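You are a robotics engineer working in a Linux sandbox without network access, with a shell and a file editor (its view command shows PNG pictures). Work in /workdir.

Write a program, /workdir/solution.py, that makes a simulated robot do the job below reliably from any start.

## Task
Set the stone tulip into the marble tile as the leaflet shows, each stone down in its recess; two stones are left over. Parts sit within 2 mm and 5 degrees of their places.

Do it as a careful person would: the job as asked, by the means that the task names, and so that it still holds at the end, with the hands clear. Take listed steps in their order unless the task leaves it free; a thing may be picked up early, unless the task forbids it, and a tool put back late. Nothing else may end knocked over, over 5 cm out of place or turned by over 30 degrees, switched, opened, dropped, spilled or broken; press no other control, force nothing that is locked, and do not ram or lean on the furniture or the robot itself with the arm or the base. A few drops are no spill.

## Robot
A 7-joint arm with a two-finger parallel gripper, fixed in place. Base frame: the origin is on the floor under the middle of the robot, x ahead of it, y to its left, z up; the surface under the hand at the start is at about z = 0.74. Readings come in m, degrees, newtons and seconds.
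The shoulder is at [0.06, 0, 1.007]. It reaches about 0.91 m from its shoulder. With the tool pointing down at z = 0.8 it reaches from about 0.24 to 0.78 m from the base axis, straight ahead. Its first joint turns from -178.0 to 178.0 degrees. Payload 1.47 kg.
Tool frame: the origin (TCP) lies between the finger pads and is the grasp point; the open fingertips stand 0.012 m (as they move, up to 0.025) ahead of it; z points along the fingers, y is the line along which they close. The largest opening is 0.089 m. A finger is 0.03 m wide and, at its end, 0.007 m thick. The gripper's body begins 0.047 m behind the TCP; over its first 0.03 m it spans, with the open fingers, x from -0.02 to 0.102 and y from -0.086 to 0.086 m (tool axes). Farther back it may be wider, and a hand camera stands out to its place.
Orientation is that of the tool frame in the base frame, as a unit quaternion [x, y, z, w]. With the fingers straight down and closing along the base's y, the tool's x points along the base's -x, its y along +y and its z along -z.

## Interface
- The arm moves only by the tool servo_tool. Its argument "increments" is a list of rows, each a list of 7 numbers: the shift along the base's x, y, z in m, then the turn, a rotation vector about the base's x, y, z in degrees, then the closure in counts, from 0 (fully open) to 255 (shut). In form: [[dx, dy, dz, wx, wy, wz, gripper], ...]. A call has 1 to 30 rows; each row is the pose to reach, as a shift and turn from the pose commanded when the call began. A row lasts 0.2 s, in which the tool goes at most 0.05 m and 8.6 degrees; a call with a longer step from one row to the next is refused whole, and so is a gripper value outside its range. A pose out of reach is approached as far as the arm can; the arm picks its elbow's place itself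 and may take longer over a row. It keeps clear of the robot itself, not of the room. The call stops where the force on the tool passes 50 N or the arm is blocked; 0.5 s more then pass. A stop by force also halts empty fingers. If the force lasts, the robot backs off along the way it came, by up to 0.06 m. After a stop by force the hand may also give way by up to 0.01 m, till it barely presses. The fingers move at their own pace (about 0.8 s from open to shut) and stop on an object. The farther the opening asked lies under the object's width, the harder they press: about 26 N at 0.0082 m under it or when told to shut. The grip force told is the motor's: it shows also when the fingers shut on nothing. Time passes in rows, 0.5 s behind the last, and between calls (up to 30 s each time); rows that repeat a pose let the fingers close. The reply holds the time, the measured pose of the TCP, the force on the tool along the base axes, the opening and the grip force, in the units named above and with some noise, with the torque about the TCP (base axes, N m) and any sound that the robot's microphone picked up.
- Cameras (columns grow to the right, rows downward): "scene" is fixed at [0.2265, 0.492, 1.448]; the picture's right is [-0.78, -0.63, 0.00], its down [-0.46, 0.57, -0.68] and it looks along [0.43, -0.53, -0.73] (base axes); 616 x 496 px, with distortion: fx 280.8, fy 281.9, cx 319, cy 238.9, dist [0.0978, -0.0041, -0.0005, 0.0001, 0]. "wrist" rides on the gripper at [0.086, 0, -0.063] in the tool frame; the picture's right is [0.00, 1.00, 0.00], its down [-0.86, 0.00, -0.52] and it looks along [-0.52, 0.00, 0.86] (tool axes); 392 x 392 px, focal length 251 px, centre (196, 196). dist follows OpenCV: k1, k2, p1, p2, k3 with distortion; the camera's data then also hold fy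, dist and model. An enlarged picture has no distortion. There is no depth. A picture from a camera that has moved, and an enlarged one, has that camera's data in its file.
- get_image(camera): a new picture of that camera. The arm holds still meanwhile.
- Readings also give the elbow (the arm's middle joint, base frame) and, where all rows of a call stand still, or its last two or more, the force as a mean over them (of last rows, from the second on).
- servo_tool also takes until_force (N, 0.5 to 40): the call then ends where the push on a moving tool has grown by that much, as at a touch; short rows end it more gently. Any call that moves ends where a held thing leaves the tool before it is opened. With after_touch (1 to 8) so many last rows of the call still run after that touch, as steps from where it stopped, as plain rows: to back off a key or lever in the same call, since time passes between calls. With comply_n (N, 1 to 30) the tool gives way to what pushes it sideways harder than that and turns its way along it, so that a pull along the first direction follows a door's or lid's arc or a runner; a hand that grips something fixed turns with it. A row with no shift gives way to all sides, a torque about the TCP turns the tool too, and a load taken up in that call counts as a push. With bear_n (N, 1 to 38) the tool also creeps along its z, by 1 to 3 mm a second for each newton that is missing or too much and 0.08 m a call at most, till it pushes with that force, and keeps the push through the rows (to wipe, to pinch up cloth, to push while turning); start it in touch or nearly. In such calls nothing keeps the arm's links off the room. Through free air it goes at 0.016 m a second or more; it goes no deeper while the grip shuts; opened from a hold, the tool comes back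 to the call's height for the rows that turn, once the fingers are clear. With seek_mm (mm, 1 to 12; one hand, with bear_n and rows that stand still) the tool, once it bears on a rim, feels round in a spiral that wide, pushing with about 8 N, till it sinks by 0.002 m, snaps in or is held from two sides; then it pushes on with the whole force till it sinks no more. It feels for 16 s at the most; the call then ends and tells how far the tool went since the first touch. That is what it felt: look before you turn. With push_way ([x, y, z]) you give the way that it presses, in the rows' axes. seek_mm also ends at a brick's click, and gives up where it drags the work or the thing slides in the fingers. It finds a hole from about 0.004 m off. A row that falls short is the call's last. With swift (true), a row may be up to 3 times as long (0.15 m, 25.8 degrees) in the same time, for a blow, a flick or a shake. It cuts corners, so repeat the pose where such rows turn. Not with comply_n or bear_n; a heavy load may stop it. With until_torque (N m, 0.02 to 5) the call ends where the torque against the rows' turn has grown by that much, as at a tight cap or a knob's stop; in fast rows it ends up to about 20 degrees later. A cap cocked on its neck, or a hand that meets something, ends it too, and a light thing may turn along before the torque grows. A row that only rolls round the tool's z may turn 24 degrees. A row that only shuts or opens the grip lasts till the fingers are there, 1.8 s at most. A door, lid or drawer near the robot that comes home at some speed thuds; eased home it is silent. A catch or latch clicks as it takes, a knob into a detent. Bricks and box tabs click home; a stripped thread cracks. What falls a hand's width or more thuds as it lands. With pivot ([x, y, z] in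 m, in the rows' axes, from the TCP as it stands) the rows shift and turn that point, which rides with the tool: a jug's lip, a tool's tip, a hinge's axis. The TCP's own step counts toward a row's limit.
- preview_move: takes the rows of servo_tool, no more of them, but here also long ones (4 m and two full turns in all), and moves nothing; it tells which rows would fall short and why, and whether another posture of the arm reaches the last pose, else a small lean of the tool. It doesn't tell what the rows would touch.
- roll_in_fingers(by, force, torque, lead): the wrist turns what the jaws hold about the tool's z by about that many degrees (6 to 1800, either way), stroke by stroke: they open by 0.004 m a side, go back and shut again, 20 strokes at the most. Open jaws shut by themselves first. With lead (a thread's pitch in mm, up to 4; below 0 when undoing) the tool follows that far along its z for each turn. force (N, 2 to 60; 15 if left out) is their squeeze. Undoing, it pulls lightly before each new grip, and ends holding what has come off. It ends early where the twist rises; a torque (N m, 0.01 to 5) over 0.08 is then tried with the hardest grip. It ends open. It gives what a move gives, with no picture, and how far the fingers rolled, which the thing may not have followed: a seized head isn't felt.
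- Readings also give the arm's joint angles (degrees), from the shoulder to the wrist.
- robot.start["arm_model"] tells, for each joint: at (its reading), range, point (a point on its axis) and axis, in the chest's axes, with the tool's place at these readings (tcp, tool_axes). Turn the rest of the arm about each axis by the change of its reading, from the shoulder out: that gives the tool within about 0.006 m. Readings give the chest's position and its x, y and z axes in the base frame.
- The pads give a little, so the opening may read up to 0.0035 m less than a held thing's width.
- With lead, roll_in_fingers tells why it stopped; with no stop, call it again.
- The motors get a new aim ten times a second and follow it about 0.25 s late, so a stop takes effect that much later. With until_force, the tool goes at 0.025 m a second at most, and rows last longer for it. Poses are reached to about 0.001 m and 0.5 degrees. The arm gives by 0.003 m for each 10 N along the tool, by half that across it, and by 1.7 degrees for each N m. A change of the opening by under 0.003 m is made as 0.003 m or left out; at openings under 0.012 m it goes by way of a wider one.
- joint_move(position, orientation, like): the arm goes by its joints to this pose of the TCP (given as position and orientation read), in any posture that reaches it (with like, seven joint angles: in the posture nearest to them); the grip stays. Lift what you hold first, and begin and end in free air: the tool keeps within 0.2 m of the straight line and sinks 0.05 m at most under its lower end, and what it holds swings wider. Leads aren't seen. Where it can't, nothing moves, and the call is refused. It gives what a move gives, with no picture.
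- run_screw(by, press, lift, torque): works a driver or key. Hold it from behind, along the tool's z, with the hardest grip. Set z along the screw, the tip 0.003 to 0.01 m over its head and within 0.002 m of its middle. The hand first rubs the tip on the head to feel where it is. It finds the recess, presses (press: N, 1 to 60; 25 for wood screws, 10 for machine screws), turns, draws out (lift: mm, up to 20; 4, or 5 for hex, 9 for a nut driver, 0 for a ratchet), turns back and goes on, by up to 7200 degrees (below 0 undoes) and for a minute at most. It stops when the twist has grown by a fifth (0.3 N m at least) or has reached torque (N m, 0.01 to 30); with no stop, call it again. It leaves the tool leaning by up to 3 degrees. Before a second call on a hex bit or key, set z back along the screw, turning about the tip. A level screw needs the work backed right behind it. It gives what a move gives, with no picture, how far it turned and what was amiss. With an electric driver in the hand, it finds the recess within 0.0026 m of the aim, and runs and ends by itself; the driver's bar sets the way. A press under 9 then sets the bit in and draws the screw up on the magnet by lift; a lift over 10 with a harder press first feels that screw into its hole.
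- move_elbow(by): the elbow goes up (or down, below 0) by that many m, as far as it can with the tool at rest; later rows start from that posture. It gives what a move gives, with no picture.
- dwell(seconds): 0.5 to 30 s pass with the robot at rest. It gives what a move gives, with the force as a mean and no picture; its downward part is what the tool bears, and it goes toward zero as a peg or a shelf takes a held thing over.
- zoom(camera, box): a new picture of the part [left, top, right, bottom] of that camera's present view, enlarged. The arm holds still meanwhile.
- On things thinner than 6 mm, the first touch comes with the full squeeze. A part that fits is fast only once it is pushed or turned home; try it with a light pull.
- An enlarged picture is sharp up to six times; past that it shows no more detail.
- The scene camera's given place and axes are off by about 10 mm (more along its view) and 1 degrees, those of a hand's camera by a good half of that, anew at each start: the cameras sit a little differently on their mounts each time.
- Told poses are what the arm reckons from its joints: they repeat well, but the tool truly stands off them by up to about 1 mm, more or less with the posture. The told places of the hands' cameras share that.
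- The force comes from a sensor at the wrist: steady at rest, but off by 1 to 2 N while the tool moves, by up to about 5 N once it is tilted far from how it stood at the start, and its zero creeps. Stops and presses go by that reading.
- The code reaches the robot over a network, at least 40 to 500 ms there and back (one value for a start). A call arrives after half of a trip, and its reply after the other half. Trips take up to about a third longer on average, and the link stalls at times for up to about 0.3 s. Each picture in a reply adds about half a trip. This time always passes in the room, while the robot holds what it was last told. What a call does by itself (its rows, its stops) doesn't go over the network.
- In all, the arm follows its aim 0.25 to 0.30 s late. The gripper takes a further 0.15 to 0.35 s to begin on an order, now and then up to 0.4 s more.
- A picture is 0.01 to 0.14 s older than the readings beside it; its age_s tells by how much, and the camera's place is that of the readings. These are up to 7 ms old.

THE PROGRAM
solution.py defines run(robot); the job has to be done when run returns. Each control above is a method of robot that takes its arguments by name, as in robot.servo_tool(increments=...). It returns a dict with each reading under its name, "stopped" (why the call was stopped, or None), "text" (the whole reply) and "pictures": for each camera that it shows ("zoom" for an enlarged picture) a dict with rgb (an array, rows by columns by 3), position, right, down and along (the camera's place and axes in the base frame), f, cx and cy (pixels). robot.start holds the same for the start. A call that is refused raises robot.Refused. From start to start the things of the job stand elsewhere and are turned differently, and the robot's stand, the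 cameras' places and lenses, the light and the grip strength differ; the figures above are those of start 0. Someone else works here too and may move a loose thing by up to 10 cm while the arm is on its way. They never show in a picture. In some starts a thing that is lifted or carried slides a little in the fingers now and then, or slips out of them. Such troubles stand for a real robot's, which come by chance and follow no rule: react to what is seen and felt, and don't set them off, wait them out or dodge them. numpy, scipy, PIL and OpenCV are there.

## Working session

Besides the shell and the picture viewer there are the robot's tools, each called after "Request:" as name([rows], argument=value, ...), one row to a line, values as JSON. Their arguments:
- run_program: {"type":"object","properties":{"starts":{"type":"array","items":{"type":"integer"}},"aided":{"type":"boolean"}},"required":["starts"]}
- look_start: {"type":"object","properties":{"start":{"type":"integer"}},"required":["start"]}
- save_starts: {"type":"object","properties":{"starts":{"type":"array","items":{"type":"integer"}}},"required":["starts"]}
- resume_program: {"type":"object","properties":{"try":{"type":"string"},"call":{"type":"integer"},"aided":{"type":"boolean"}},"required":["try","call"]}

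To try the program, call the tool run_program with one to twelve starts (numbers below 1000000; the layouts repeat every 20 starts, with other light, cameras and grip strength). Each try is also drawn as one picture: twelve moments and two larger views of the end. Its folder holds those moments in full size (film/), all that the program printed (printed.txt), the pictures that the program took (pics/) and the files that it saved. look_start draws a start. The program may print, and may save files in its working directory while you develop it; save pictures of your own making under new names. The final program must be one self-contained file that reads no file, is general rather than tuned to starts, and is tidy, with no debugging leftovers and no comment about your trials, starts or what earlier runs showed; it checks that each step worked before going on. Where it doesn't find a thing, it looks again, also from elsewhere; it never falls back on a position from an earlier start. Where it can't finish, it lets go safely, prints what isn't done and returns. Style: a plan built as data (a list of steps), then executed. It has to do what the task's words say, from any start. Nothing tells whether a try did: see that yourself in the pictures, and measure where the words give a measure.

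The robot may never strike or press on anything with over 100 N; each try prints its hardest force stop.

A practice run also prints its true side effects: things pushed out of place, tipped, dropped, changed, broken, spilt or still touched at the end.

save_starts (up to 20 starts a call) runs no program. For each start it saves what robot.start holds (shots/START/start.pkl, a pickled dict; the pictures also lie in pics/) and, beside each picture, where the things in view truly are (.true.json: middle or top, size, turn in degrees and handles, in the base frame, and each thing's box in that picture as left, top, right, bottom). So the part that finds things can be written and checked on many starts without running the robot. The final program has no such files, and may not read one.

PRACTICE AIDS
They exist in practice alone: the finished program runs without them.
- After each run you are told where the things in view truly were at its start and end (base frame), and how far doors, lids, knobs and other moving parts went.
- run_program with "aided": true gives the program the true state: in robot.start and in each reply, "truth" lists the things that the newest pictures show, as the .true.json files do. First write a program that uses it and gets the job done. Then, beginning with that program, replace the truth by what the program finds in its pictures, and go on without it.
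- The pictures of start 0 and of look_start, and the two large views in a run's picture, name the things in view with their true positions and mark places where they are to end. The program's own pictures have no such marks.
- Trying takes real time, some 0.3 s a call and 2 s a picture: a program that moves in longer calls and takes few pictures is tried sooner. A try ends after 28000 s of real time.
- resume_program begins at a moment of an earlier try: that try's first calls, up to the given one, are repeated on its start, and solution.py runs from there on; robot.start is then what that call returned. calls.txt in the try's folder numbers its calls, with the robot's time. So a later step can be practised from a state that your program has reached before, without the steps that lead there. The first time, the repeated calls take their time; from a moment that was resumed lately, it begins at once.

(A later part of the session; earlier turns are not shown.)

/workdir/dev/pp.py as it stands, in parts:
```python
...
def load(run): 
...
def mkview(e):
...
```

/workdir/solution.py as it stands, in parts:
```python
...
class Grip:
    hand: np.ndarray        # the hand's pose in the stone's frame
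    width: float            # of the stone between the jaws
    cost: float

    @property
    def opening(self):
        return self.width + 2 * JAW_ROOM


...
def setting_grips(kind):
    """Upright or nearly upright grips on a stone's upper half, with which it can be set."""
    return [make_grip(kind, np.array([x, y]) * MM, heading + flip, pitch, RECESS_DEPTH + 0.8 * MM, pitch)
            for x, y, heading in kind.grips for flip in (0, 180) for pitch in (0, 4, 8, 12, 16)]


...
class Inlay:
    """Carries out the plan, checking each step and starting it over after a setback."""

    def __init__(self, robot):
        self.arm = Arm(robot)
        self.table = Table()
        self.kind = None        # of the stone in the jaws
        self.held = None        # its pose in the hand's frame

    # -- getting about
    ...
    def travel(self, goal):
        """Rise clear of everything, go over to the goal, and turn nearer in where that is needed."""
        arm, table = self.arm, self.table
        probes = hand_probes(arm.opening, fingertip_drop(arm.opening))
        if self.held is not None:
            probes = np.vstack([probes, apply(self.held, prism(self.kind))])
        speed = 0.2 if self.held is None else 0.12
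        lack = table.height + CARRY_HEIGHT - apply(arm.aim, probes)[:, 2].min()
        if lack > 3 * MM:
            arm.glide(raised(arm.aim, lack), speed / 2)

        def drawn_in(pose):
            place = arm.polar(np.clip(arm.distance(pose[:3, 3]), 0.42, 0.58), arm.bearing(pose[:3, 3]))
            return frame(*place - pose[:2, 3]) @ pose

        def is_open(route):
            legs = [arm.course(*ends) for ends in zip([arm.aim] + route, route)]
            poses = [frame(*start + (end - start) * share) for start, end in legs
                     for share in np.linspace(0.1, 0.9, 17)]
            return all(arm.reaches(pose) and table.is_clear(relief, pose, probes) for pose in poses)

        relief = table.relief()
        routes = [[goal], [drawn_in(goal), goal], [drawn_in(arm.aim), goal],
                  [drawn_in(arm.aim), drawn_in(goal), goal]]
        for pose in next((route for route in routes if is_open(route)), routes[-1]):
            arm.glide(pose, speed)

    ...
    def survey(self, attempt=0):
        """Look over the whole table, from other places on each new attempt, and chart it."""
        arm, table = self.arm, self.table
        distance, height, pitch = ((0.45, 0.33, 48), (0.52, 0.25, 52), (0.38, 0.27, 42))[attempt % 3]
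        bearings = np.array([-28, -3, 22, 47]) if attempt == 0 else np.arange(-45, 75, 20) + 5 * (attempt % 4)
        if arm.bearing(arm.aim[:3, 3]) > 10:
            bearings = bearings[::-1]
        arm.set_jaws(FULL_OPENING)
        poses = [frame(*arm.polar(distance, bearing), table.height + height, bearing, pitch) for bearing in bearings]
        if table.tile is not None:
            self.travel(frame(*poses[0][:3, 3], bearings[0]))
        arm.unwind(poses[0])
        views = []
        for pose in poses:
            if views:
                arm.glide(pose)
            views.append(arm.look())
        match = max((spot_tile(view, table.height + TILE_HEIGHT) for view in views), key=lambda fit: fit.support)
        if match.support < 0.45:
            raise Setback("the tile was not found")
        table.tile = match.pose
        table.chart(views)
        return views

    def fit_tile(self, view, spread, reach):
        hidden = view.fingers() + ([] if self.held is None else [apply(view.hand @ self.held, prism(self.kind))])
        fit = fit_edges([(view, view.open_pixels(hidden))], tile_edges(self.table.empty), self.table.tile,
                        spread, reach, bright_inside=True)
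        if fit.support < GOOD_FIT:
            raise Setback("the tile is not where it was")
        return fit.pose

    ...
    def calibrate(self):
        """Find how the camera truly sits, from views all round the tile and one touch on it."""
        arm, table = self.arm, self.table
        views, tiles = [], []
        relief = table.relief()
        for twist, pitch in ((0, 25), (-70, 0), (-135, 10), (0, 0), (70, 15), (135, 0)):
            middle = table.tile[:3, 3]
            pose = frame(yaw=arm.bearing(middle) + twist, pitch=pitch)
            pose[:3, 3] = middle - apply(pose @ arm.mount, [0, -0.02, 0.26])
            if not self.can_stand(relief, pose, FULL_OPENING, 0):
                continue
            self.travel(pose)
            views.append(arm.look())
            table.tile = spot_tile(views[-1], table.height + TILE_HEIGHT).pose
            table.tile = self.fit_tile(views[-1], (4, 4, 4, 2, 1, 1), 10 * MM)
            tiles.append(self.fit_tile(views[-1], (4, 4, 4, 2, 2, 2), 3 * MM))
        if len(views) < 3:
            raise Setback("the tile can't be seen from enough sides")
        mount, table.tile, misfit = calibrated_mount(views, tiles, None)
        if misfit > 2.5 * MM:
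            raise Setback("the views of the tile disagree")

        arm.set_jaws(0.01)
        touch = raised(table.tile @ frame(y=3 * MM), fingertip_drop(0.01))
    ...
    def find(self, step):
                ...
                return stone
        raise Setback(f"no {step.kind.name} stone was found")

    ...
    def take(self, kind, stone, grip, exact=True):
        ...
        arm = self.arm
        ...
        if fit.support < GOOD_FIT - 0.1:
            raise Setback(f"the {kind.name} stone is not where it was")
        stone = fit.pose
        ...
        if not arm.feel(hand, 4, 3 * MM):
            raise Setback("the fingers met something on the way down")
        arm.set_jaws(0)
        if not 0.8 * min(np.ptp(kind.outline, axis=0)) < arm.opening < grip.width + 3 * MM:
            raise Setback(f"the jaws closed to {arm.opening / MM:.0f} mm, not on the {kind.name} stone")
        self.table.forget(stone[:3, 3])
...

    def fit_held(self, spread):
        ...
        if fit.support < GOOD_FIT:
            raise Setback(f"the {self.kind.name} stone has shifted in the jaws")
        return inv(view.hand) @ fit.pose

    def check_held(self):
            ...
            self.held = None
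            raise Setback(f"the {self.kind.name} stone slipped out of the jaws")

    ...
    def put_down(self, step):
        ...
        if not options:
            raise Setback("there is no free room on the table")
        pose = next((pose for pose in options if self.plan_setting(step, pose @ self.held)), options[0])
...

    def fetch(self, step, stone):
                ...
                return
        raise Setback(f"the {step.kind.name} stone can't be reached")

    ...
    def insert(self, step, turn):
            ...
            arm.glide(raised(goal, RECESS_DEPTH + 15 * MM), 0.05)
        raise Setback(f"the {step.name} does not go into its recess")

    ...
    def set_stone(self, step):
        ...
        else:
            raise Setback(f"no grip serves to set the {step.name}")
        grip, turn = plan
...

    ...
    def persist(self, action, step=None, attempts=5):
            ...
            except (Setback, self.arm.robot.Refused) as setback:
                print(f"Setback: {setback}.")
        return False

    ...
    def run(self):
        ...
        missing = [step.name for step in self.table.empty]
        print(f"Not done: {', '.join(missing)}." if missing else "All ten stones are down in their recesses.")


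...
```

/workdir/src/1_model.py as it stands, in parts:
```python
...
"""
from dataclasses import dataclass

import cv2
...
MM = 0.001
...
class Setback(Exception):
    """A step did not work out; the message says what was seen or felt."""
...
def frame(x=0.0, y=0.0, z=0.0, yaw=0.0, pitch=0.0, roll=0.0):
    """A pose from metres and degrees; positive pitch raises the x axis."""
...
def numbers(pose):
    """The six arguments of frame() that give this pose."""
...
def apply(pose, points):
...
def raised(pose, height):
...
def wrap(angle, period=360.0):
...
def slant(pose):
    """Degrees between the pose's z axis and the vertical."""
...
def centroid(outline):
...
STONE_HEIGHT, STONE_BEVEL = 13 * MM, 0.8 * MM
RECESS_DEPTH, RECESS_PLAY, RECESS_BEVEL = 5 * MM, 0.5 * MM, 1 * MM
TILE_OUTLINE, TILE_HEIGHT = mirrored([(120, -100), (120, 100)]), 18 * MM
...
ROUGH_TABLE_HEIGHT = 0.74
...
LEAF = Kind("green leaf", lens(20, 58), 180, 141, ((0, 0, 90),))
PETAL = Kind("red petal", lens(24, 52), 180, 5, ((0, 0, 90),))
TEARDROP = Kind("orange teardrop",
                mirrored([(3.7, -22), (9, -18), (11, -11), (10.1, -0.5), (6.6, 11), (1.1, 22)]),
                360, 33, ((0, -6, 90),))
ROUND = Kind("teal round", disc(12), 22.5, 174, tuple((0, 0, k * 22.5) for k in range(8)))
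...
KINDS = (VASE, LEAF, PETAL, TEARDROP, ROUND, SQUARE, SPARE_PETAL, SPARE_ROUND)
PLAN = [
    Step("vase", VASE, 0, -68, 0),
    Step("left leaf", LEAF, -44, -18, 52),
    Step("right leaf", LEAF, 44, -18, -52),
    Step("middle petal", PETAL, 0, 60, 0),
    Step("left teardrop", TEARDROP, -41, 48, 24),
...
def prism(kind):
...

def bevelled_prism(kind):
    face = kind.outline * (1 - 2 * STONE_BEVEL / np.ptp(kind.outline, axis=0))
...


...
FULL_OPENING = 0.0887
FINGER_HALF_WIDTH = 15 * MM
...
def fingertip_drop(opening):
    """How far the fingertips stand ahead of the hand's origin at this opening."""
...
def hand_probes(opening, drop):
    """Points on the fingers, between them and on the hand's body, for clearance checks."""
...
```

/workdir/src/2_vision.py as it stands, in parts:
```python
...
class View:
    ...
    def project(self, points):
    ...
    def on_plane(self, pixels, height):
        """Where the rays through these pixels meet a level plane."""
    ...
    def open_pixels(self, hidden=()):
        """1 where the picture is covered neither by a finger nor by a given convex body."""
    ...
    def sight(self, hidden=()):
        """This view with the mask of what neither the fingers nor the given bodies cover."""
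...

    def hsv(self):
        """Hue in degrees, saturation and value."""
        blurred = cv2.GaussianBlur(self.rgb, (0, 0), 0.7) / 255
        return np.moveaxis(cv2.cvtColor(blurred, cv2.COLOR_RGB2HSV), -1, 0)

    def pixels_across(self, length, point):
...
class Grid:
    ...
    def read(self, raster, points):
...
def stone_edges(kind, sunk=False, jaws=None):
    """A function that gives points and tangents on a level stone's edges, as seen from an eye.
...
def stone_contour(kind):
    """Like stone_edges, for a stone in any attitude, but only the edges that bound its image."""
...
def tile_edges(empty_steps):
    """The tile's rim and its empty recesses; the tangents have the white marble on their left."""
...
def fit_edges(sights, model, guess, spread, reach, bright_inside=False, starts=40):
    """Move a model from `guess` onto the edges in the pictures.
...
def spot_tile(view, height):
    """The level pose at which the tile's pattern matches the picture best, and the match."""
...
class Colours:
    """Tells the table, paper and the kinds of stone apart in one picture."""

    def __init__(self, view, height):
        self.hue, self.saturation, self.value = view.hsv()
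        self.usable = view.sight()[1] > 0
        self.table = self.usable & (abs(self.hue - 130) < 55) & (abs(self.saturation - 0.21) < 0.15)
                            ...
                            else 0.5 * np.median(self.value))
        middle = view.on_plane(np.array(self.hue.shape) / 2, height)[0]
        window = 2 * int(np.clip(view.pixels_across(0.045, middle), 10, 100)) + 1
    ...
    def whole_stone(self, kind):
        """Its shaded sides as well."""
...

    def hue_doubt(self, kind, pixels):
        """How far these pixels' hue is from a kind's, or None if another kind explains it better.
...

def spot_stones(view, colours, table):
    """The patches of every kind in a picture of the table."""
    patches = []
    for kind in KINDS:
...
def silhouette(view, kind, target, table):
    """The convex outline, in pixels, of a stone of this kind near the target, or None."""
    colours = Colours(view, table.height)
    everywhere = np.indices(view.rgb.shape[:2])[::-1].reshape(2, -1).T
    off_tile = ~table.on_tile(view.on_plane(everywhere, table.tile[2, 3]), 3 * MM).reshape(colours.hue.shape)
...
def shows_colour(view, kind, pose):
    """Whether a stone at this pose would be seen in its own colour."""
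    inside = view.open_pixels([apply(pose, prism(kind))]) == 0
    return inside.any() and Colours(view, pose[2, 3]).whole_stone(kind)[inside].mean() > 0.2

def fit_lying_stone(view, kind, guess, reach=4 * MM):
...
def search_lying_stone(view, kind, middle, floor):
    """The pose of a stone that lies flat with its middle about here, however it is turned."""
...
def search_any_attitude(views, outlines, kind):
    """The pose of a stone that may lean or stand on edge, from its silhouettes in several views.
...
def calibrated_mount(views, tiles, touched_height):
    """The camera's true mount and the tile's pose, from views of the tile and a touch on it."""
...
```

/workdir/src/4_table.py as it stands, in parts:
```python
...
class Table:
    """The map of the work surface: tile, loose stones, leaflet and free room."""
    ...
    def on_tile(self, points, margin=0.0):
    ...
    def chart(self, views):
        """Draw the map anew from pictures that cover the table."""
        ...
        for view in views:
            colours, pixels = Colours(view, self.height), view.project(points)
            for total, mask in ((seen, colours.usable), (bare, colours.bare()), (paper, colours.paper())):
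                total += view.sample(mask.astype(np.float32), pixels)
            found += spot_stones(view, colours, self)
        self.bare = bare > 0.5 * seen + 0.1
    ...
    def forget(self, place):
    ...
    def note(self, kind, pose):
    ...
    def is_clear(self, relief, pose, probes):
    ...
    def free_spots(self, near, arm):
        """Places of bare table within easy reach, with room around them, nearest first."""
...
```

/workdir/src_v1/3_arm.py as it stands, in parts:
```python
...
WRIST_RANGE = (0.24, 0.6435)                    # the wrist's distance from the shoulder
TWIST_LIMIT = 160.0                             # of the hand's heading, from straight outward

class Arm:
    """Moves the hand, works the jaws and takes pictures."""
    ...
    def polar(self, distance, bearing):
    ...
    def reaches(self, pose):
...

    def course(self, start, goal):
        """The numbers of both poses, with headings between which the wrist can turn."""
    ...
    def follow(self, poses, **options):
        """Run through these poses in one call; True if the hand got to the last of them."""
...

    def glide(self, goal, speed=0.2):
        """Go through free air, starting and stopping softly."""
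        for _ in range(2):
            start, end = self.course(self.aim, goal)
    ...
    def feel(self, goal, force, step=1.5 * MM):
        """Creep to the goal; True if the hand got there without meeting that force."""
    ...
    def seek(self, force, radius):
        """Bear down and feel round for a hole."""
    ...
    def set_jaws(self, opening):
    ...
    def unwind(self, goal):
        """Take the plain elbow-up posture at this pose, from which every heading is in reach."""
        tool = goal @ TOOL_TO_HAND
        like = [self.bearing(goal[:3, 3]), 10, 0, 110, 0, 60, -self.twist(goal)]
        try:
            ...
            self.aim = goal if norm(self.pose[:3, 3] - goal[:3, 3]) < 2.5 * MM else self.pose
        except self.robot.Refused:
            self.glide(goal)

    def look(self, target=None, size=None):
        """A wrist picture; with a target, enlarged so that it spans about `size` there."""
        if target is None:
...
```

View /workdir/v/pp.png

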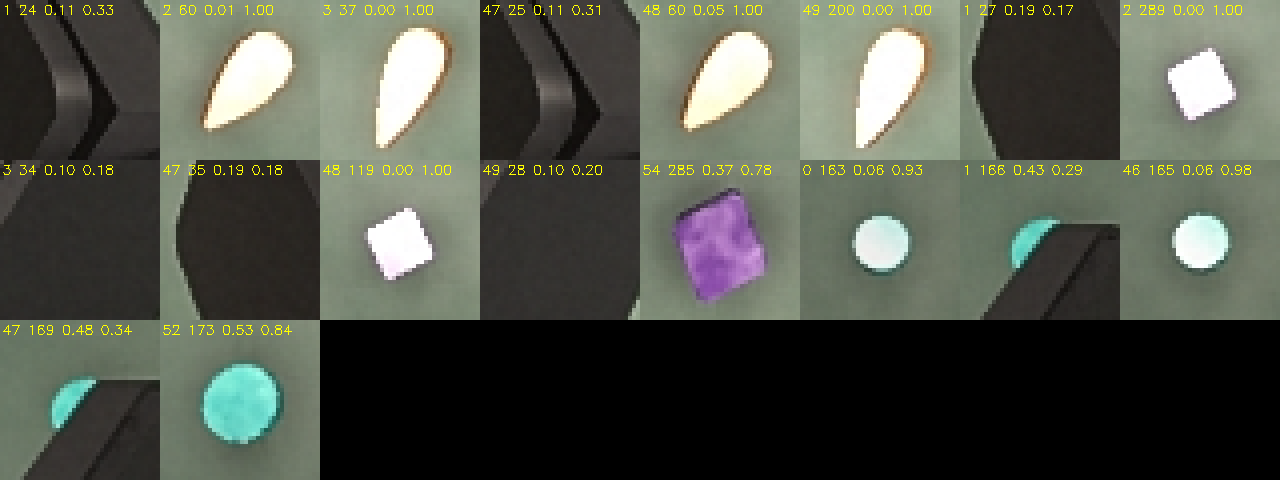

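```bash
cd /workdir; cat > src/5_job.py <<'EOF'

# ---------------------------------------------------------------- choosing grips

CARRY_HEIGHT = 40 * MM      # of a carried stone over the table
JAW_ROOM = 5 * MM           # between each open jaw and the stone
EMPTY_JAWS = 8 * MM         # jaws that close further than this hold nothing
GOOD_FIT = 0.55


@dataclass
class Grip:
    hand: np.ndarray        # the hand's pose in the stone's frame
    width: float            # of the stone between the jaws
    pitch: float

    @property
    def opening(self):
        return self.width + 2 * JAW_ROOM


def make_grip(kind, stone, place, heading, pitch, tip_height):
    """Fingers beside `place`, their lowest corner at `tip_height`, both in the frame that holds `stone`."""
    spans = (apply(stone, prism(kind))[:, :2] - place) @ frame(yaw=heading)[:2, 1]
    drop, tilt = fingertip_drop(np.ptp(spans)), frame(pitch=pitch)
    corner = apply(tilt, [-FINGER_HALF_WIDTH, 0, -drop])
    contact = apply(tilt, [-FINGER_HALF_WIDTH * min(1, pitch / 30), 0, -drop])
    shift = frame(-contact[0], (spans.max() + spans.min()) / 2, tip_height - corner[2])
    return Grip(inv(stone) @ frame(*place, 0, heading) @ shift @ tilt, np.ptp(spans), pitch)


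def setting_grips(kind):
    """Upright or nearly upright grips on a stone's upper half, with which it can be set."""
    return [make_grip(kind, frame(), np.array([x, y]) * MM, heading + flip, pitch, RECESS_DEPTH + 0.8 * MM)
            for x, y, heading in kind.grips for flip in (0, 180) for pitch in (0, 4, 8, 12, 16)]


def fetching_grips(kind, stone):
    """Grips at any heading and lean that can bring a stone to a better place, the best first."""
    heights = apply(stone, prism(kind))[:, 2]
    middle = apply(stone, [0, 0, STONE_HEIGHT / 2])
    lines = [(0, stone[:3, :3] @ frame(yaw=heading)[:3, 1], apply(stone, [x * MM, y * MM, STONE_HEIGHT / 2]))
             for x, y, heading in kind.grips]
    lines += [(15, stone[:3, 1], middle), (50, stone[:3, 2], middle)]
    options = []
    for heading in range(0, 360, 5):
        ahead, across = frame(yaw=heading)[:3, :2].T
        askew, place = min((handicap + np.degrees(np.arccos(min(1, abs(line @ across)))), tuple(place))
                           for handicap, line, place in lines)
        for pitch in (0, 10, 20, 25, 30, 35, 40, 45, 50):
            for short in (0, 5 * MM):
                for lift in np.arange(2 * MM, np.ptp(heights) - 3 * MM, 3.3 * MM):
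                    cost = askew + pitch / 2 + 2 * (short + lift) / MM
                    options.append((cost, (place - short * ahead)[:2], heading, pitch, heights.min() + lift))
    for _, *option in sorted(options, key=lambda option: option[0]):
        yield make_grip(kind, stone, *option)


def equal_turns(kind):
    return [frame(yaw=yaw) for yaw in np.arange(0, 360, kind.symmetry)]


def face_up(stone):
    """The same stone with its frame on whichever face is the lower one."""
    return stone if stone[2, 2] >= 0 else stone @ frame(z=STONE_HEIGHT, pitch=180)


# ---------------------------------------------------------------- the job

class Inlay:
    """Carries out the plan, checking each step and starting it over after a setback."""

    def __init__(self, robot):
        self.arm = Arm(robot)
        self.table = Table()
        self.kind = None        # of the stone in the jaws
        self.held = None        # its pose in the hand's frame
        self.held_bias = None   # from a free fit of that stone to its known pose
        self.surveys = 0

    # -- getting about

    def can_stand(self, relief, pose, width, room=JAW_ROOM, rise=0.05):
        """Whether the hand can come straight down to this pose and close its jaws to `width`."""
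        return (self.arm.reaches(pose) and self.arm.reaches(raised(pose, rise))
                and self.table.is_clear(relief, pose, hand_probes(width + 2 * room, fingertip_drop(width))))

    def probes(self):
        """Points on the hand and on what it holds."""
        hand = hand_probes(self.arm.opening, fingertip_drop(self.arm.opening))
        return hand if self.held is None else np.vstack([hand, apply(self.held, prism(self.kind))])

    def headroom(self):
        return apply(self.arm.aim, self.probes())[:, 2].min() - self.table.height

    def perch(self):
        """Draw back high over the table, as far as the arm's present posture lets it."""
        arm = self.arm
        bearing = np.clip(arm.bearing(arm.aim[:3, 3]), -10, 45)
        for goal in (raised(arm.aim, max(0.08 - self.headroom(), 0.01)),
                     frame(*arm.polar(0.52, bearing), self.table.height + 0.26, bearing)):
            with suppress(Setback):
                arm.glide(goal, 0.12, tries=5)
        if self.headroom() < 0.07:
            raise Setback("the hand can't get clear of the table")

    def get_ready(self):
        """From high over the table, take the posture in which the work is done."""
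        bearing = np.clip(self.arm.bearing(self.arm.aim[:3, 3]), 0, 40)
        self.arm.unwind(frame(*self.arm.polar(0.55, bearing), self.table.height + 0.19, bearing))

    def travel(self, goal):
        """Rise clear of everything, go over to the goal, and turn nearer in where that is needed."""
        arm, table = self.arm, self.table
        if arm.is_wound_up():
            self.perch()
            self.get_ready()
        speed = 0.2 if self.held is None else 0.12
        if self.headroom() < CARRY_HEIGHT - 3 * MM:
            arm.glide(raised(arm.aim, CARRY_HEIGHT - self.headroom()), speed / 2)
        relief, probes = table.relief(), self.probes()

        def drawn_in(pose):
            place = arm.polar(np.clip(arm.distance(pose[:3, 3]), 0.42, 0.58), arm.bearing(pose[:3, 3]))
            return frame(*place - pose[:2, 3]) @ pose

        def is_open(route):
            legs = [arm.course(*ends) for ends in zip([arm.aim] + route, route)]
            poses = [frame(*start + (end - start) * share) for start, end in legs
                     for share in np.linspace(0.1, 0.9, 17)]
            return all(arm.reaches(pose) and table.is_clear(relief, pose, probes) for pose in poses)

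        routes = [[goal], [drawn_in(goal), goal], [drawn_in(arm.aim), goal],
                  [drawn_in(arm.aim), drawn_in(goal), goal]]
        over_all = [raised(pose, 0.03) for pose in routes[-1]] + [goal]
        for pose in next((route for route in routes if is_open(route)), over_all):
            arm.glide(pose, speed)

    def visit(self, target, distance, twists, count):
        """Go to up to `count` places from which the camera sees the target aslant, with little glare."""
        relief = self.table.relief()
        poses = []
        for twist in twists:
            heading = self.arm.bearing(target) + twist
            for pitch, aslant in ((0, 28), (50, -22)):
                pose = frame(yaw=heading, pitch=pitch)
                camera = apply(frame(*target, heading, -aslant), [0, 0, distance])
                pose[:3, 3] = camera - apply(pose, self.arm.mount[:3, 3])
                if self.can_stand(relief, pose, FULL_OPENING, 0, 0):
                    poses.append(pose)
                    break
        for pose in poses[:count]:
            self.travel(pose)
            self.arm.set_jaws(FULL_OPENING)
            yield pose

    # -- getting to know the table

    def survey(self):
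        """Take pictures of the whole table, from other places each time, and spot the tile in them."""
        arm, table = self.arm, self.table
        shift = (0, -12, 5, -6)[self.surveys % 4]
        rows = [((0.45, 0.33, 48), (-18, 7, 32, 57)),
                ((0.57, 0.30, 24) if self.surveys % 3 < 2 else (0.42, 0.28, 15), (45, 20, -5))]
        self.surveys += 1
        arm.set_jaws(FULL_OPENING)
        views = []
        for (distance, height, pitch), bearings in rows:
            for bearing in np.add(bearings, shift):
                arm.unwind(frame(*arm.polar(distance, bearing), table.height + height, bearing, pitch))
                views.append(arm.look())
        self.get_ready()
        match = max((spot_tile(view, table.height + TILE_HEIGHT) for view in views), key=lambda fit: fit.support)
        if match.support < 0.45:
            raise Setback("the tile was not found")
        table.tile = match.pose
        table.chart(views)
        return views

    def fit_tile(self, view, spread, reach):
        hidden = [] if self.held is None else [apply(view.hand @ self.held, prism(self.kind))]
        fit = fit_edges([view.sight(hidden)], tile_edges(self.table.empty), self.table.tile, spread, reach,
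                        bright_inside=True)
        if fit.support < GOOD_FIT:
            raise Setback("the tile is not where it was")
        return fit.pose

    def locate_tile(self, reach=4 * MM):
        spread = (reach / MM / 2, reach / MM / 2, 0.05, reach / MM / 6, 0.02, 0.02)
        x, y, _, yaw = numbers(self.fit_tile(self.arm.look(), spread, reach))[:4]
        self.table.tile = frame(x, y, self.table.height + TILE_HEIGHT, yaw)

    def calibrate(self):
        """Find how the camera truly sits, from views all round the tile and one touch on it."""
        arm, table = self.arm, self.table
        views, tiles = [], []
        relief = table.relief()
        for twist, pitch in ((0, 25), (-70, 0), (-135, 10), (0, 0), (70, 15), (135, 0)):
            middle = table.tile[:3, 3]
            pose = frame(yaw=arm.bearing(middle) + twist, pitch=pitch)
            pose[:3, 3] = middle - apply(pose @ arm.mount, [0, -0.02, 0.26])
            if self.can_stand(relief, pose, FULL_OPENING, 0, 0):
                self.travel(pose)
                views.append(arm.look())
                table.tile = spot_tile(views[-1], table.height + TILE_HEIGHT).pose
                table.tile = self.fit_tile(views[-1], (4, 4, 4, 2, 1, 1), 10 * MM)
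                tiles.append(self.fit_tile(views[-1], (4, 4, 4, 2, 2, 2), 3 * MM))
        if len(views) < 3:
            raise Setback("the tile can't be seen from enough sides")
        _, table.tile, misfit = calibrated_mount(views, tiles, None)
        if misfit > 2.5 * MM:
            raise Setback("the views of the tile disagree")

        arm.set_jaws(0.01)
        touch = raised(table.tile @ frame(y=3 * MM), fingertip_drop(0.01))
        touch = min((touch @ frame(yaw=yaw) for yaw in (0, 180)), key=lambda pose: abs(arm.twist(pose)))
        self.travel(raised(touch, 0.025))
        arm.glide(raised(touch, 0.008), 0.05)
        if arm.feel(raised(touch, -0.008), 3, MM) or abs(arm.pose[2, 3] - touch[2, 3]) > 3.5 * MM:
            raise Setback("the fingers did not meet the tile where it was seen")
        arm.mount, table.tile, _ = calibrated_mount(views, tiles, arm.pose[2, 3] - fingertip_drop(arm.opening))
        table.height = table.tile[2, 3] - TILE_HEIGHT

    def prepare(self):
        views = self.survey()
        self.calibrate()
        for view in views:
            view.mount = self.arm.mount
        self.table.chart(views)

    # -- finding stones

    def lies_flat(self, stone):
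        return slant(stone) < 3 and abs(stone[2, 3] - self.table.height) < 2 * MM

    def examine(self, patch):
        """The exact pose of the stone behind a patch, or None if no such stone is there."""
        table, kind = self.table, patch.kind
        target = np.r_[patch.middle, patch.top - STONE_HEIGHT / 2]
        views, outlines = [], []
        for _ in self.visit(target, 0.2, (0, 90, -90, 45, -45), 3):
            view = self.arm.look(target, 0.11)
            outline = silhouette(view, kind, target, table)
            if outline is None:
                break
            views.append(view)
            outlines.append(outline)
            for middle in (centroid(view.on_plane(outline, target[2])[:, :2]), patch.middle):
                if not table.on_tile(target):
                    fit = search_lying_stone(view, kind, middle, table.height)
                    if fit.support > GOOD_FIT + 0.12 and shows_colour(view, kind, fit.pose):
                        return fit.pose
        if len(views) > 1:
            fit = search_any_attitude(views, outlines, kind)
            if fit.support > GOOD_FIT + 0.05 and any(shows_colour(view, kind, fit.pose) for view in views):
                stone = face_up(fit.pose)
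                return frame(*stone[:2, 3], table.height, numbers(stone)[3]) if self.lies_flat(stone) else stone
        return None

    def find(self, step):
        """The pose of a stone for this step; one that has fallen on the tile comes first."""
        table = self.table
        seat = step.seat(table.tile)[:2, 3]
        patches = [patch for patch in table.patches
                   if patch.kind is step.kind and self.arm.distance(patch.middle) < 0.92]
        patches.sort(key=lambda patch: (not table.on_tile([*patch.middle, patch.top]), patch.doubt > 1.3,
                                        norm(patch.middle - seat)))
        for patch in patches[:3]:
            stone = self.examine(patch)
            if stone is not None:
                table.forget(patch.middle)
                table.note(step.kind, stone)
                return stone
        raise Setback(f"no {step.kind.name} stone was found")

    # -- taking and putting down stones

    def plan_setting(self, step, stone):
        """The best grip that both takes this stone and sets it, and the turn to set it in; or None."""
        if not self.lies_flat(stone):
            return None
        relief = self.table.relief(without=middle_of(step.kind, stone))
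        seat = step.seat(self.table.tile)
        options = []
        for grip in setting_grips(step.kind):
            if not self.can_stand(relief, stone @ grip.hand, grip.width):
                continue
            taking = self.arm.twist(stone @ grip.hand)
            for turn in equal_turns(step.kind):
                hand = seat @ turn @ grip.hand
                if self.can_stand(relief, hand, grip.width, 3 * MM, 0.03):
                    setting = self.arm.twist(hand)
                    effort = (abs(taking) + abs(setting) + abs(taking - setting) + grip.width / MM) / 100
                    options.append((grip.pitch + effort, grip, turn))
        return min(options, key=lambda option: option[0])[1:] if options else None

    def take(self, kind, stone, grip):
        """Look at the stone once more from just above, and close the jaws on it."""
        arm = self.arm
        arm.set_jaws(grip.opening + 0.02)
        self.travel(raised(stone @ grip.hand, 0.045))
        view = arm.look(middle_of(kind, stone), 0.08)
        if self.lies_flat(stone):
            fit = fit_lying_stone(view, kind, stone)
        else:
            fit = fit_edges([view.sight()], stone_contour(kind), stone, (1.5, 1.5, 1.5, 2, 2, 2), 4 * MM)
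        if fit.support < GOOD_FIT - 0.1:
            raise Setback(f"the {kind.name} stone is not where it was")
        arm.set_jaws(grip.opening)
        if not arm.feel(frame(*numbers(fit.pose @ grip.hand)[:4], grip.pitch), 4, 3 * MM):
            raise Setback("the fingers met something on the way down")
        arm.set_jaws(0)
        if not EMPTY_JAWS < arm.opening < grip.width + 3 * MM:
            raise Setback(f"the jaws closed to {arm.opening / MM:.0f} mm, not on the {kind.name} stone")
        self.table.forget(middle_of(kind, stone))
        self.kind, self.held, self.held_bias = kind, inv(arm.pose) @ fit.pose, None

    def measure_held(self):
        """Measure how the stone sits in the jaws.

        Its height and tilt are known from the table it was taken off.  Only where a fit with these
        left free differs clearly from the first such fit has the stone slid, and by that difference.
        """
        view = self.arm.look(middle_of(self.kind, self.arm.pose @ self.held), 0.07)

        def fit(spread):
            model = stone_edges(self.kind, jaws=self.held[1, :3])
            found = fit_edges([(view, view.open_pixels())], model, view.hand @ self.held, spread, 5 * MM, starts=80)
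            if found.support < GOOD_FIT:
                raise Setback(f"the {self.kind.name} stone has shifted in the jaws")
            return inv(view.hand) @ found.pose

        free = fit((2, 2, 2, 3, 4, 4))
        slide = inv(self.held) @ free @ (frame() if self.held_bias is None else self.held_bias)
        if slant(slide) > (5 if self.held_bias is None else 9):
            raise Setback(f"the {self.kind.name} stone sits askew in the jaws")
        if self.held_bias is not None and (abs(slide[2, 3]) > MM or slant(slide) > 2):
            self.held = self.held @ slide
        self.held = fit((2, 2, 0.1, 4, 0.1, 0.1))
        if self.held_bias is None:
            self.held_bias = inv(free) @ self.held

    def check_held(self):
        if self.arm.opening < EMPTY_JAWS or "left the tool" in (self.arm.reading["stopped"] or ""):
            raise Setback(f"the {self.kind.name} stone slipped out of the jaws")

    def let_go(self):
        self.arm.set_jaws(self.arm.opening + 7 * MM)
        self.held = None

    def put_down(self, step):
        """Lay the held stone on bare table, as flat as may be, and where it can be taken for setting."""
        arm, table = self.arm, self.table
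        relief = table.relief()
        pitch = min([numbers(arm.aim)[4], *range(-10, 51, 5)],
                    key=lambda pitch: round(slant(face_up(frame(pitch=pitch) @ self.held)) / 4))
        lowest = apply(frame(pitch=pitch), self.probes())[:, 2].min()
        options = []
        for spot in table.free_spots(arm.aim[:3, 3], arm)[:40:4]:
            for twist in (np.clip(arm.twist(arm.aim), -100, 100), 0, 30, -30, 60, -60, 90, -90):
                pose = frame(0, 0, table.height - lowest, arm.bearing(spot) + twist, pitch)
                pose[:2, 3] = spot - middle_of(self.kind, pose @ self.held)[:2]
                if self.can_stand(relief, raised(pose, 3 * MM), arm.opening):
                    options.append(pose)
        if not options:
            raise Setback("there is no free room on the table")
        pose = next((pose for pose in options if self.plan_setting(step, pose @ self.held)), options[0])
        self.travel(raised(pose, CARRY_HEIGHT))
        arm.feel(raised(pose, -0.012), 4, 2.5 * MM)
        self.check_held()
        table.note(self.kind, arm.pose @ self.held)
        self.let_go()

    def fetch(self, step, stone):
        """Bring a stone that lies too far out, hemmed in, tipped or on edge to a better place."""
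        relief = self.table.relief(without=middle_of(step.kind, stone))
        for grip in fetching_grips(step.kind, stone):
            if self.can_stand(relief, stone @ grip.hand, grip.width):
                self.take(step.kind, stone, grip)
                self.put_down(step)
                return
        raise Setback(f"the {step.kind.name} stone can't be reached")

    # -- setting stones

    def insert(self, step, turn):
        """Lower the held stone into its recess and let go; True if it was felt to reach the bottom."""
        arm, table = self.arm, self.table
        self.travel(raised(step.seat(table.tile) @ turn @ inv(self.held), CARRY_HEIGHT - TILE_HEIGHT + RECESS_DEPTH))
        for attempt in range(3):
            self.check_held()
            self.locate_tile()
            self.measure_held()
            goal = step.seat(table.tile) @ turn @ inv(self.held)
            arm.glide(raised(goal, RECESS_DEPTH + 8 * MM), 0.05)
            arm.feel(raised(goal, -10 * MM), 8, MM)
            self.check_held()
            if attempt and abs(arm.pose[2, 3] - goal[2, 3] - RECESS_DEPTH) < 1.5 * MM:
                arm.seek(10, 3 * MM)
            gap = arm.pose[2, 3] - goal[2, 3]
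            if gap < RECESS_DEPTH - 1.5 * MM:
                self.let_go()
                return gap < 1.2 * MM
            arm.glide(raised(goal, RECESS_DEPTH + 20 * MM), 0.05)
        raise Setback(f"the {step.name} does not go into its recess")

    def press_home(self, step):
        """Press on a stone that was let go in the mouth of its recess, and feel that it is down."""
        arm = self.arm
        arm.glide(raised(arm.aim, 0.02), 0.08)
        arm.set_jaws(0.01)
        top = step.seat(self.table.tile)[2, 3] + STONE_HEIGHT - self.table.height
        arm.feel(raised(arm.aim, top - self.headroom() - 10 * MM), 8, MM)
        if self.headroom() > top + 1.5 * MM:
            raise Setback(f"the {step.name} stands proud of its recess")

    def shows_down(self, view, step):
        seat = step.seat(self.table.tile)
        fit = fit_edges([view.sight()], stone_edges(step.kind, sunk=True), seat,
                        (1.5, 1.5, 0.05, 2, 0.05, 0.05), 4 * MM)
        off = numbers(inv(seat) @ fit.pose)
        return (fit.support > GOOD_FIT - 0.1 and norm(off[:2]) < 1.7 * MM
                and (abs(off[3]) < 4 or step.kind is ROUND) and shows_colour(view, step.kind, seat))

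    def looks_down(self, step):
        return self.shows_down(self.arm.look(middle_of(step.kind, step.seat(self.table.tile)), 0.08), step)

    def set_stone(self, step):
        if step in self.table.filled:
            return
        for _ in range(4):
            stone = self.find(step)
            plan = self.plan_setting(step, stone)
            if plan:
                break
            self.fetch(step, stone)
        else:
            raise Setback(f"no grip serves to set the {step.name}")
        grip, turn = plan
        self.take(step.kind, stone, grip)
        self.measure_held()
        if not self.insert(step, turn):
            self.press_home(step)
        self.arm.glide(raised(self.arm.aim, 0.04), 0.08)
        self.arm.set_jaws(grip.opening + 0.01)
        if not self.looks_down(step):
            raise Setback(f"the {step.name} is not seen down in its recess")
        self.table.filled.append(step)

    def inspect(self):
        """Look at the tile from two sides, and count as done the steps whose stones are down in both."""
        table = self.table
        down = PLAN
        for twists in ((80, 50, 110, 20), (-80, -50, -110, -20)):
            if next(self.visit(table.tile[:3, 3], 0.27, twists, 1), None) is None:
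                raise Setback("the tile can't be seen from both sides")
            self.locate_tile(9 * MM)
            view = self.arm.look(table.tile[:3, 3], 0.26)
            down = [step for step in down if self.shows_down(view, step)
                    or (step in table.filled or shows_colour(view, step.kind, step.seat(table.tile)))
                    and self.looks_down(step)]
        table.filled = down

    # -- the whole

    def clear_hand(self):
        """Lay down what the jaws still hold, and draw back."""
        arm = self.arm
        arm.follow([arm.aim] * 3)
        if self.held is not None and arm.opening > EMPTY_JAWS:
            try:
                self.put_down(next(step for step in self.table.empty if step.kind is self.kind))
            except Setback:
                arm.feel(raised(arm.aim, -self.headroom() - 5 * MM), 4, 3 * MM)
        self.let_go()
        self.perch()

    def recover(self):
        """After a setback: find out afresh where everything is and which steps are done."""
        self.clear_hand()
        views = self.survey()
        self.inspect()
        self.table.chart(views)

    def persist(self, action, remedy, attempts=8):
        for attempt in range(attempts):
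            try:
                if attempt:
                    remedy()
                action()
                return True
            except (Setback, self.arm.robot.Refused) as setback:
                print(f"Setback: {setback}.")
        return False

    def work(self):
        """Go through the plan; again, if the final inspection finds a stone out of its recess."""
        for _ in range(3):
            actions = [partial(self.set_stone, step) for step in PLAN] + [self.inspect]
            if not all(self.persist(action, self.recover) for action in actions):
                return False
            if not self.table.empty:
                return True
            self.persist(self.recover, self.clear_hand)
        return False

    def run(self):
        if self.persist(self.prepare, self.clear_hand) and self.work():
            print("All ten stones are down in their recesses.")
            return
        with suppress(Setback, self.arm.robot.Refused):
            self.clear_hand()
        print(f"Not done: {', '.join(step.name for step in self.table.empty) or 'the final inspection'}.")


def run(robot):
    Inlay(robot).run()
EOF
python - <<'EOF'
p='src/1_model.py'; s=open(p).read()
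s=s.replace("from dataclasses import dataclass\n","from contextlib import suppress\nfrom dataclasses import dataclass\nfrom functools import partial\n")
s=s.replace('''def bevelled_prism''','''def middle_of(kind, pose):
    return apply(pose, [*centroid(kind.outline), STONE_HEIGHT / 2])


def bevelled_prism''')
open(p,'w').write(s)
p='src/3_arm.py'; s=open(p).read()
s=s.replace("TWIST_LIMIT = 160.0","TWIST_LIMIT = 150.0")
s=s.replace('''    def course(self''','''    def is_wound_up(self):
        """Whether the joints have drifted so far round that they may soon meet their limits."""
        base, _, upper_arm, _, forearm, _, _ = self.reading["joint angles"]
        return abs(base - self.bearing(self.aim[:3, 3])) > 95 or abs(upper_arm) > 105 or abs(forearm) > 130

    def course(self''')
s=s.replace('''    def glide(self, goal, speed=0.2):
        """Go through free air, starting and stopping softly."""
        for _ in range(2):''','''    def glide(self, goal, speed=0.2, tries=2):
        """Go through free air, starting and stopping softly."""
        for _ in range(tries):''')
s=s.replace("like = [self.bearing(goal[:3, 3]), 10, 0, 110, 0, 60, -self.twist(goal)]","like = [self.bearing(goal[:3, 3]), 0, 0, 120, 0, 45, -self.twist(goal)]")
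s=s.replace('''        except self.robot.Refused:
            self.glide(goal)
''','''        except self.robot.Refused:
            self.glide(goal)
        if self.reading["stopped"]:
            raise Setback(f"the move was {self.reading['stopped']}")
''')
open(p,'w').write(s)
p='src/2_vision.py'; s=open(p).read()
s=s.replace('''    def hue_doubt''','''    def tinted(self, kind):
        """Whatever may belong to such a stone, also where it pales against the marble."""
        pale = (self.saturation > (0.24 if kind.hue < 90 else 0.1)) & (self.value > 0.8 * self.surroundings)
        return self.whole_stone(kind) | pale & (abs(wrap(self.hue - kind.hue)) < 30)

    def hue_doubt''')
s=s.replace("Colours(view, pose[2, 3]).whole_stone(kind)[inside].mean() > 0.2","view.colours.tinted(kind)[inside].mean() > 0.2")
s=s.replace('''    def hsv(self):
        """Hue in degrees, saturation and value."""
        blurred = cv2.GaussianBlur(self.rgb, (0, 0), 0.7) / 255
        return np.moveaxis(cv2.cvtColor(blurred, cv2.COLOR_RGB2HSV), -1, 0)
''','''    @cached_property
    def colours(self):
        return Colours(self)
''')
s=s.replace('''    def __init__(self, view, height):
        self.hue, self.saturation, self.value = view.hsv()
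''','''    def __init__(self, view):
        hsv = cv2.cvtColor(cv2.GaussianBlur(view.rgb, (0, 0), 0.7) / 255, cv2.COLOR_RGB2HSV)
        self.hue, self.saturation, self.value = np.moveaxis(hsv, -1, 0)
''').replace("np.array(self.hue.shape) / 2, height)[0]","np.array(self.hue.shape) / 2, ROUGH_TABLE_HEIGHT)[0]")
s=s.replace('''def spot_stones(view, colours, table):
    """The patches of every kind in a picture of the table."""
    patches = []''','''def spot_stones(view, table):
    """The patches of every kind in a picture of the table."""
    colours, patches = view.colours, []''').replace("    colours = Colours(view, table.height)\n","    colours = view.colours\n")
open(p,'w').write(s)
p='src/1_model.py'; s=open(p).read()
s=s.replace("from functools import partial","from functools import cached_property, partial")
open(p,'w').write(s)
p='src/4_table.py'; s=open(p).read()
s=s.replace("Colours(view, self.height), view","view.colours, view").replace("spot_stones(view, colours, self)","spot_stones(view, self)")
open(p,'w').write(s)
EOF
cat > dev/t_exam.py <<'EOF'
exec(open('/workdir/dev/pp.py').read().split("if __name__")[0])
import time
K={k.name:k for k in KINDS}
def table_of(e):
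    T=Table(); T.height=e['height']; T.tile=e['tile']; T.filled=[s for s in PLAN if s.name in e['filled']]; return T
if __name__=='__main__':
  sup=[]; wrong=[]
  for run in sys.argv[1:]:
    L=load(run)
    for n,e in enumerate(L):
        if e['who']!='take' or e['fits'][0]['support']<.6: continue
        true=e['fits'][0]['pose']
        nx=[x for x in L[n:n+3] if x['who']=='fit_held']
        m=n-1
        if L[n+1]['who']!='fit_held': continue
        k=K[L[n+1]['kind']]
        while L[m]['who']=='examine':
            v=mkview(L[m]); T=table_of(L[m]); tgt=middle_of(k,true)+[.003,-.002,0]
            if abs(true[2,3]-T.height)>.003 or np.abs(v.project(tgt)-196).max()>60: break
            o=silhouette(v,k,tgt,T)
            if o is None: print(run,m,k.name,'no silhouette'); m-=1; continue
            c=centroid(v.on_plane(o,tgt[2])[:,:2]); f=search_lying_stone(v,k,c,T.height)
            err=norm(f.pose[:2,3]-true[:2,3])*1e3; sup.append(f.support)
            if f.support<.7 or err>1.6 or not shows_colour(v,k,f.pose): print(run,m,k.name,'c %.1f sup %.2f err %.1f'%(norm(c-middle_of(k,true)[:2])*1e3,f.support,err),shows_colour(v,k,f.pose))
            if k in (PETAL,): wrong.append([search_lying_stone(v,o,c,T.height).support for o in (TEARDROP,LEAF)])
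            m-=1
  print(len(sup),np.percentile(sup,[0,5,25,50]),np.array(wrong).T)
EOF
time python dev/t_exam.py 006_start0 007_start{1,2,5,11,12,18}
```

```text
74 [0.73 0.75 0.81 0.85] [[0.47 0.42 0.44 0.47 0.44 0.41]
 [0.37 0.34 0.4  0.39 0.35 0.38]]
real	0m14.043s
user	0m20.539s
sys	0m0.144s
```

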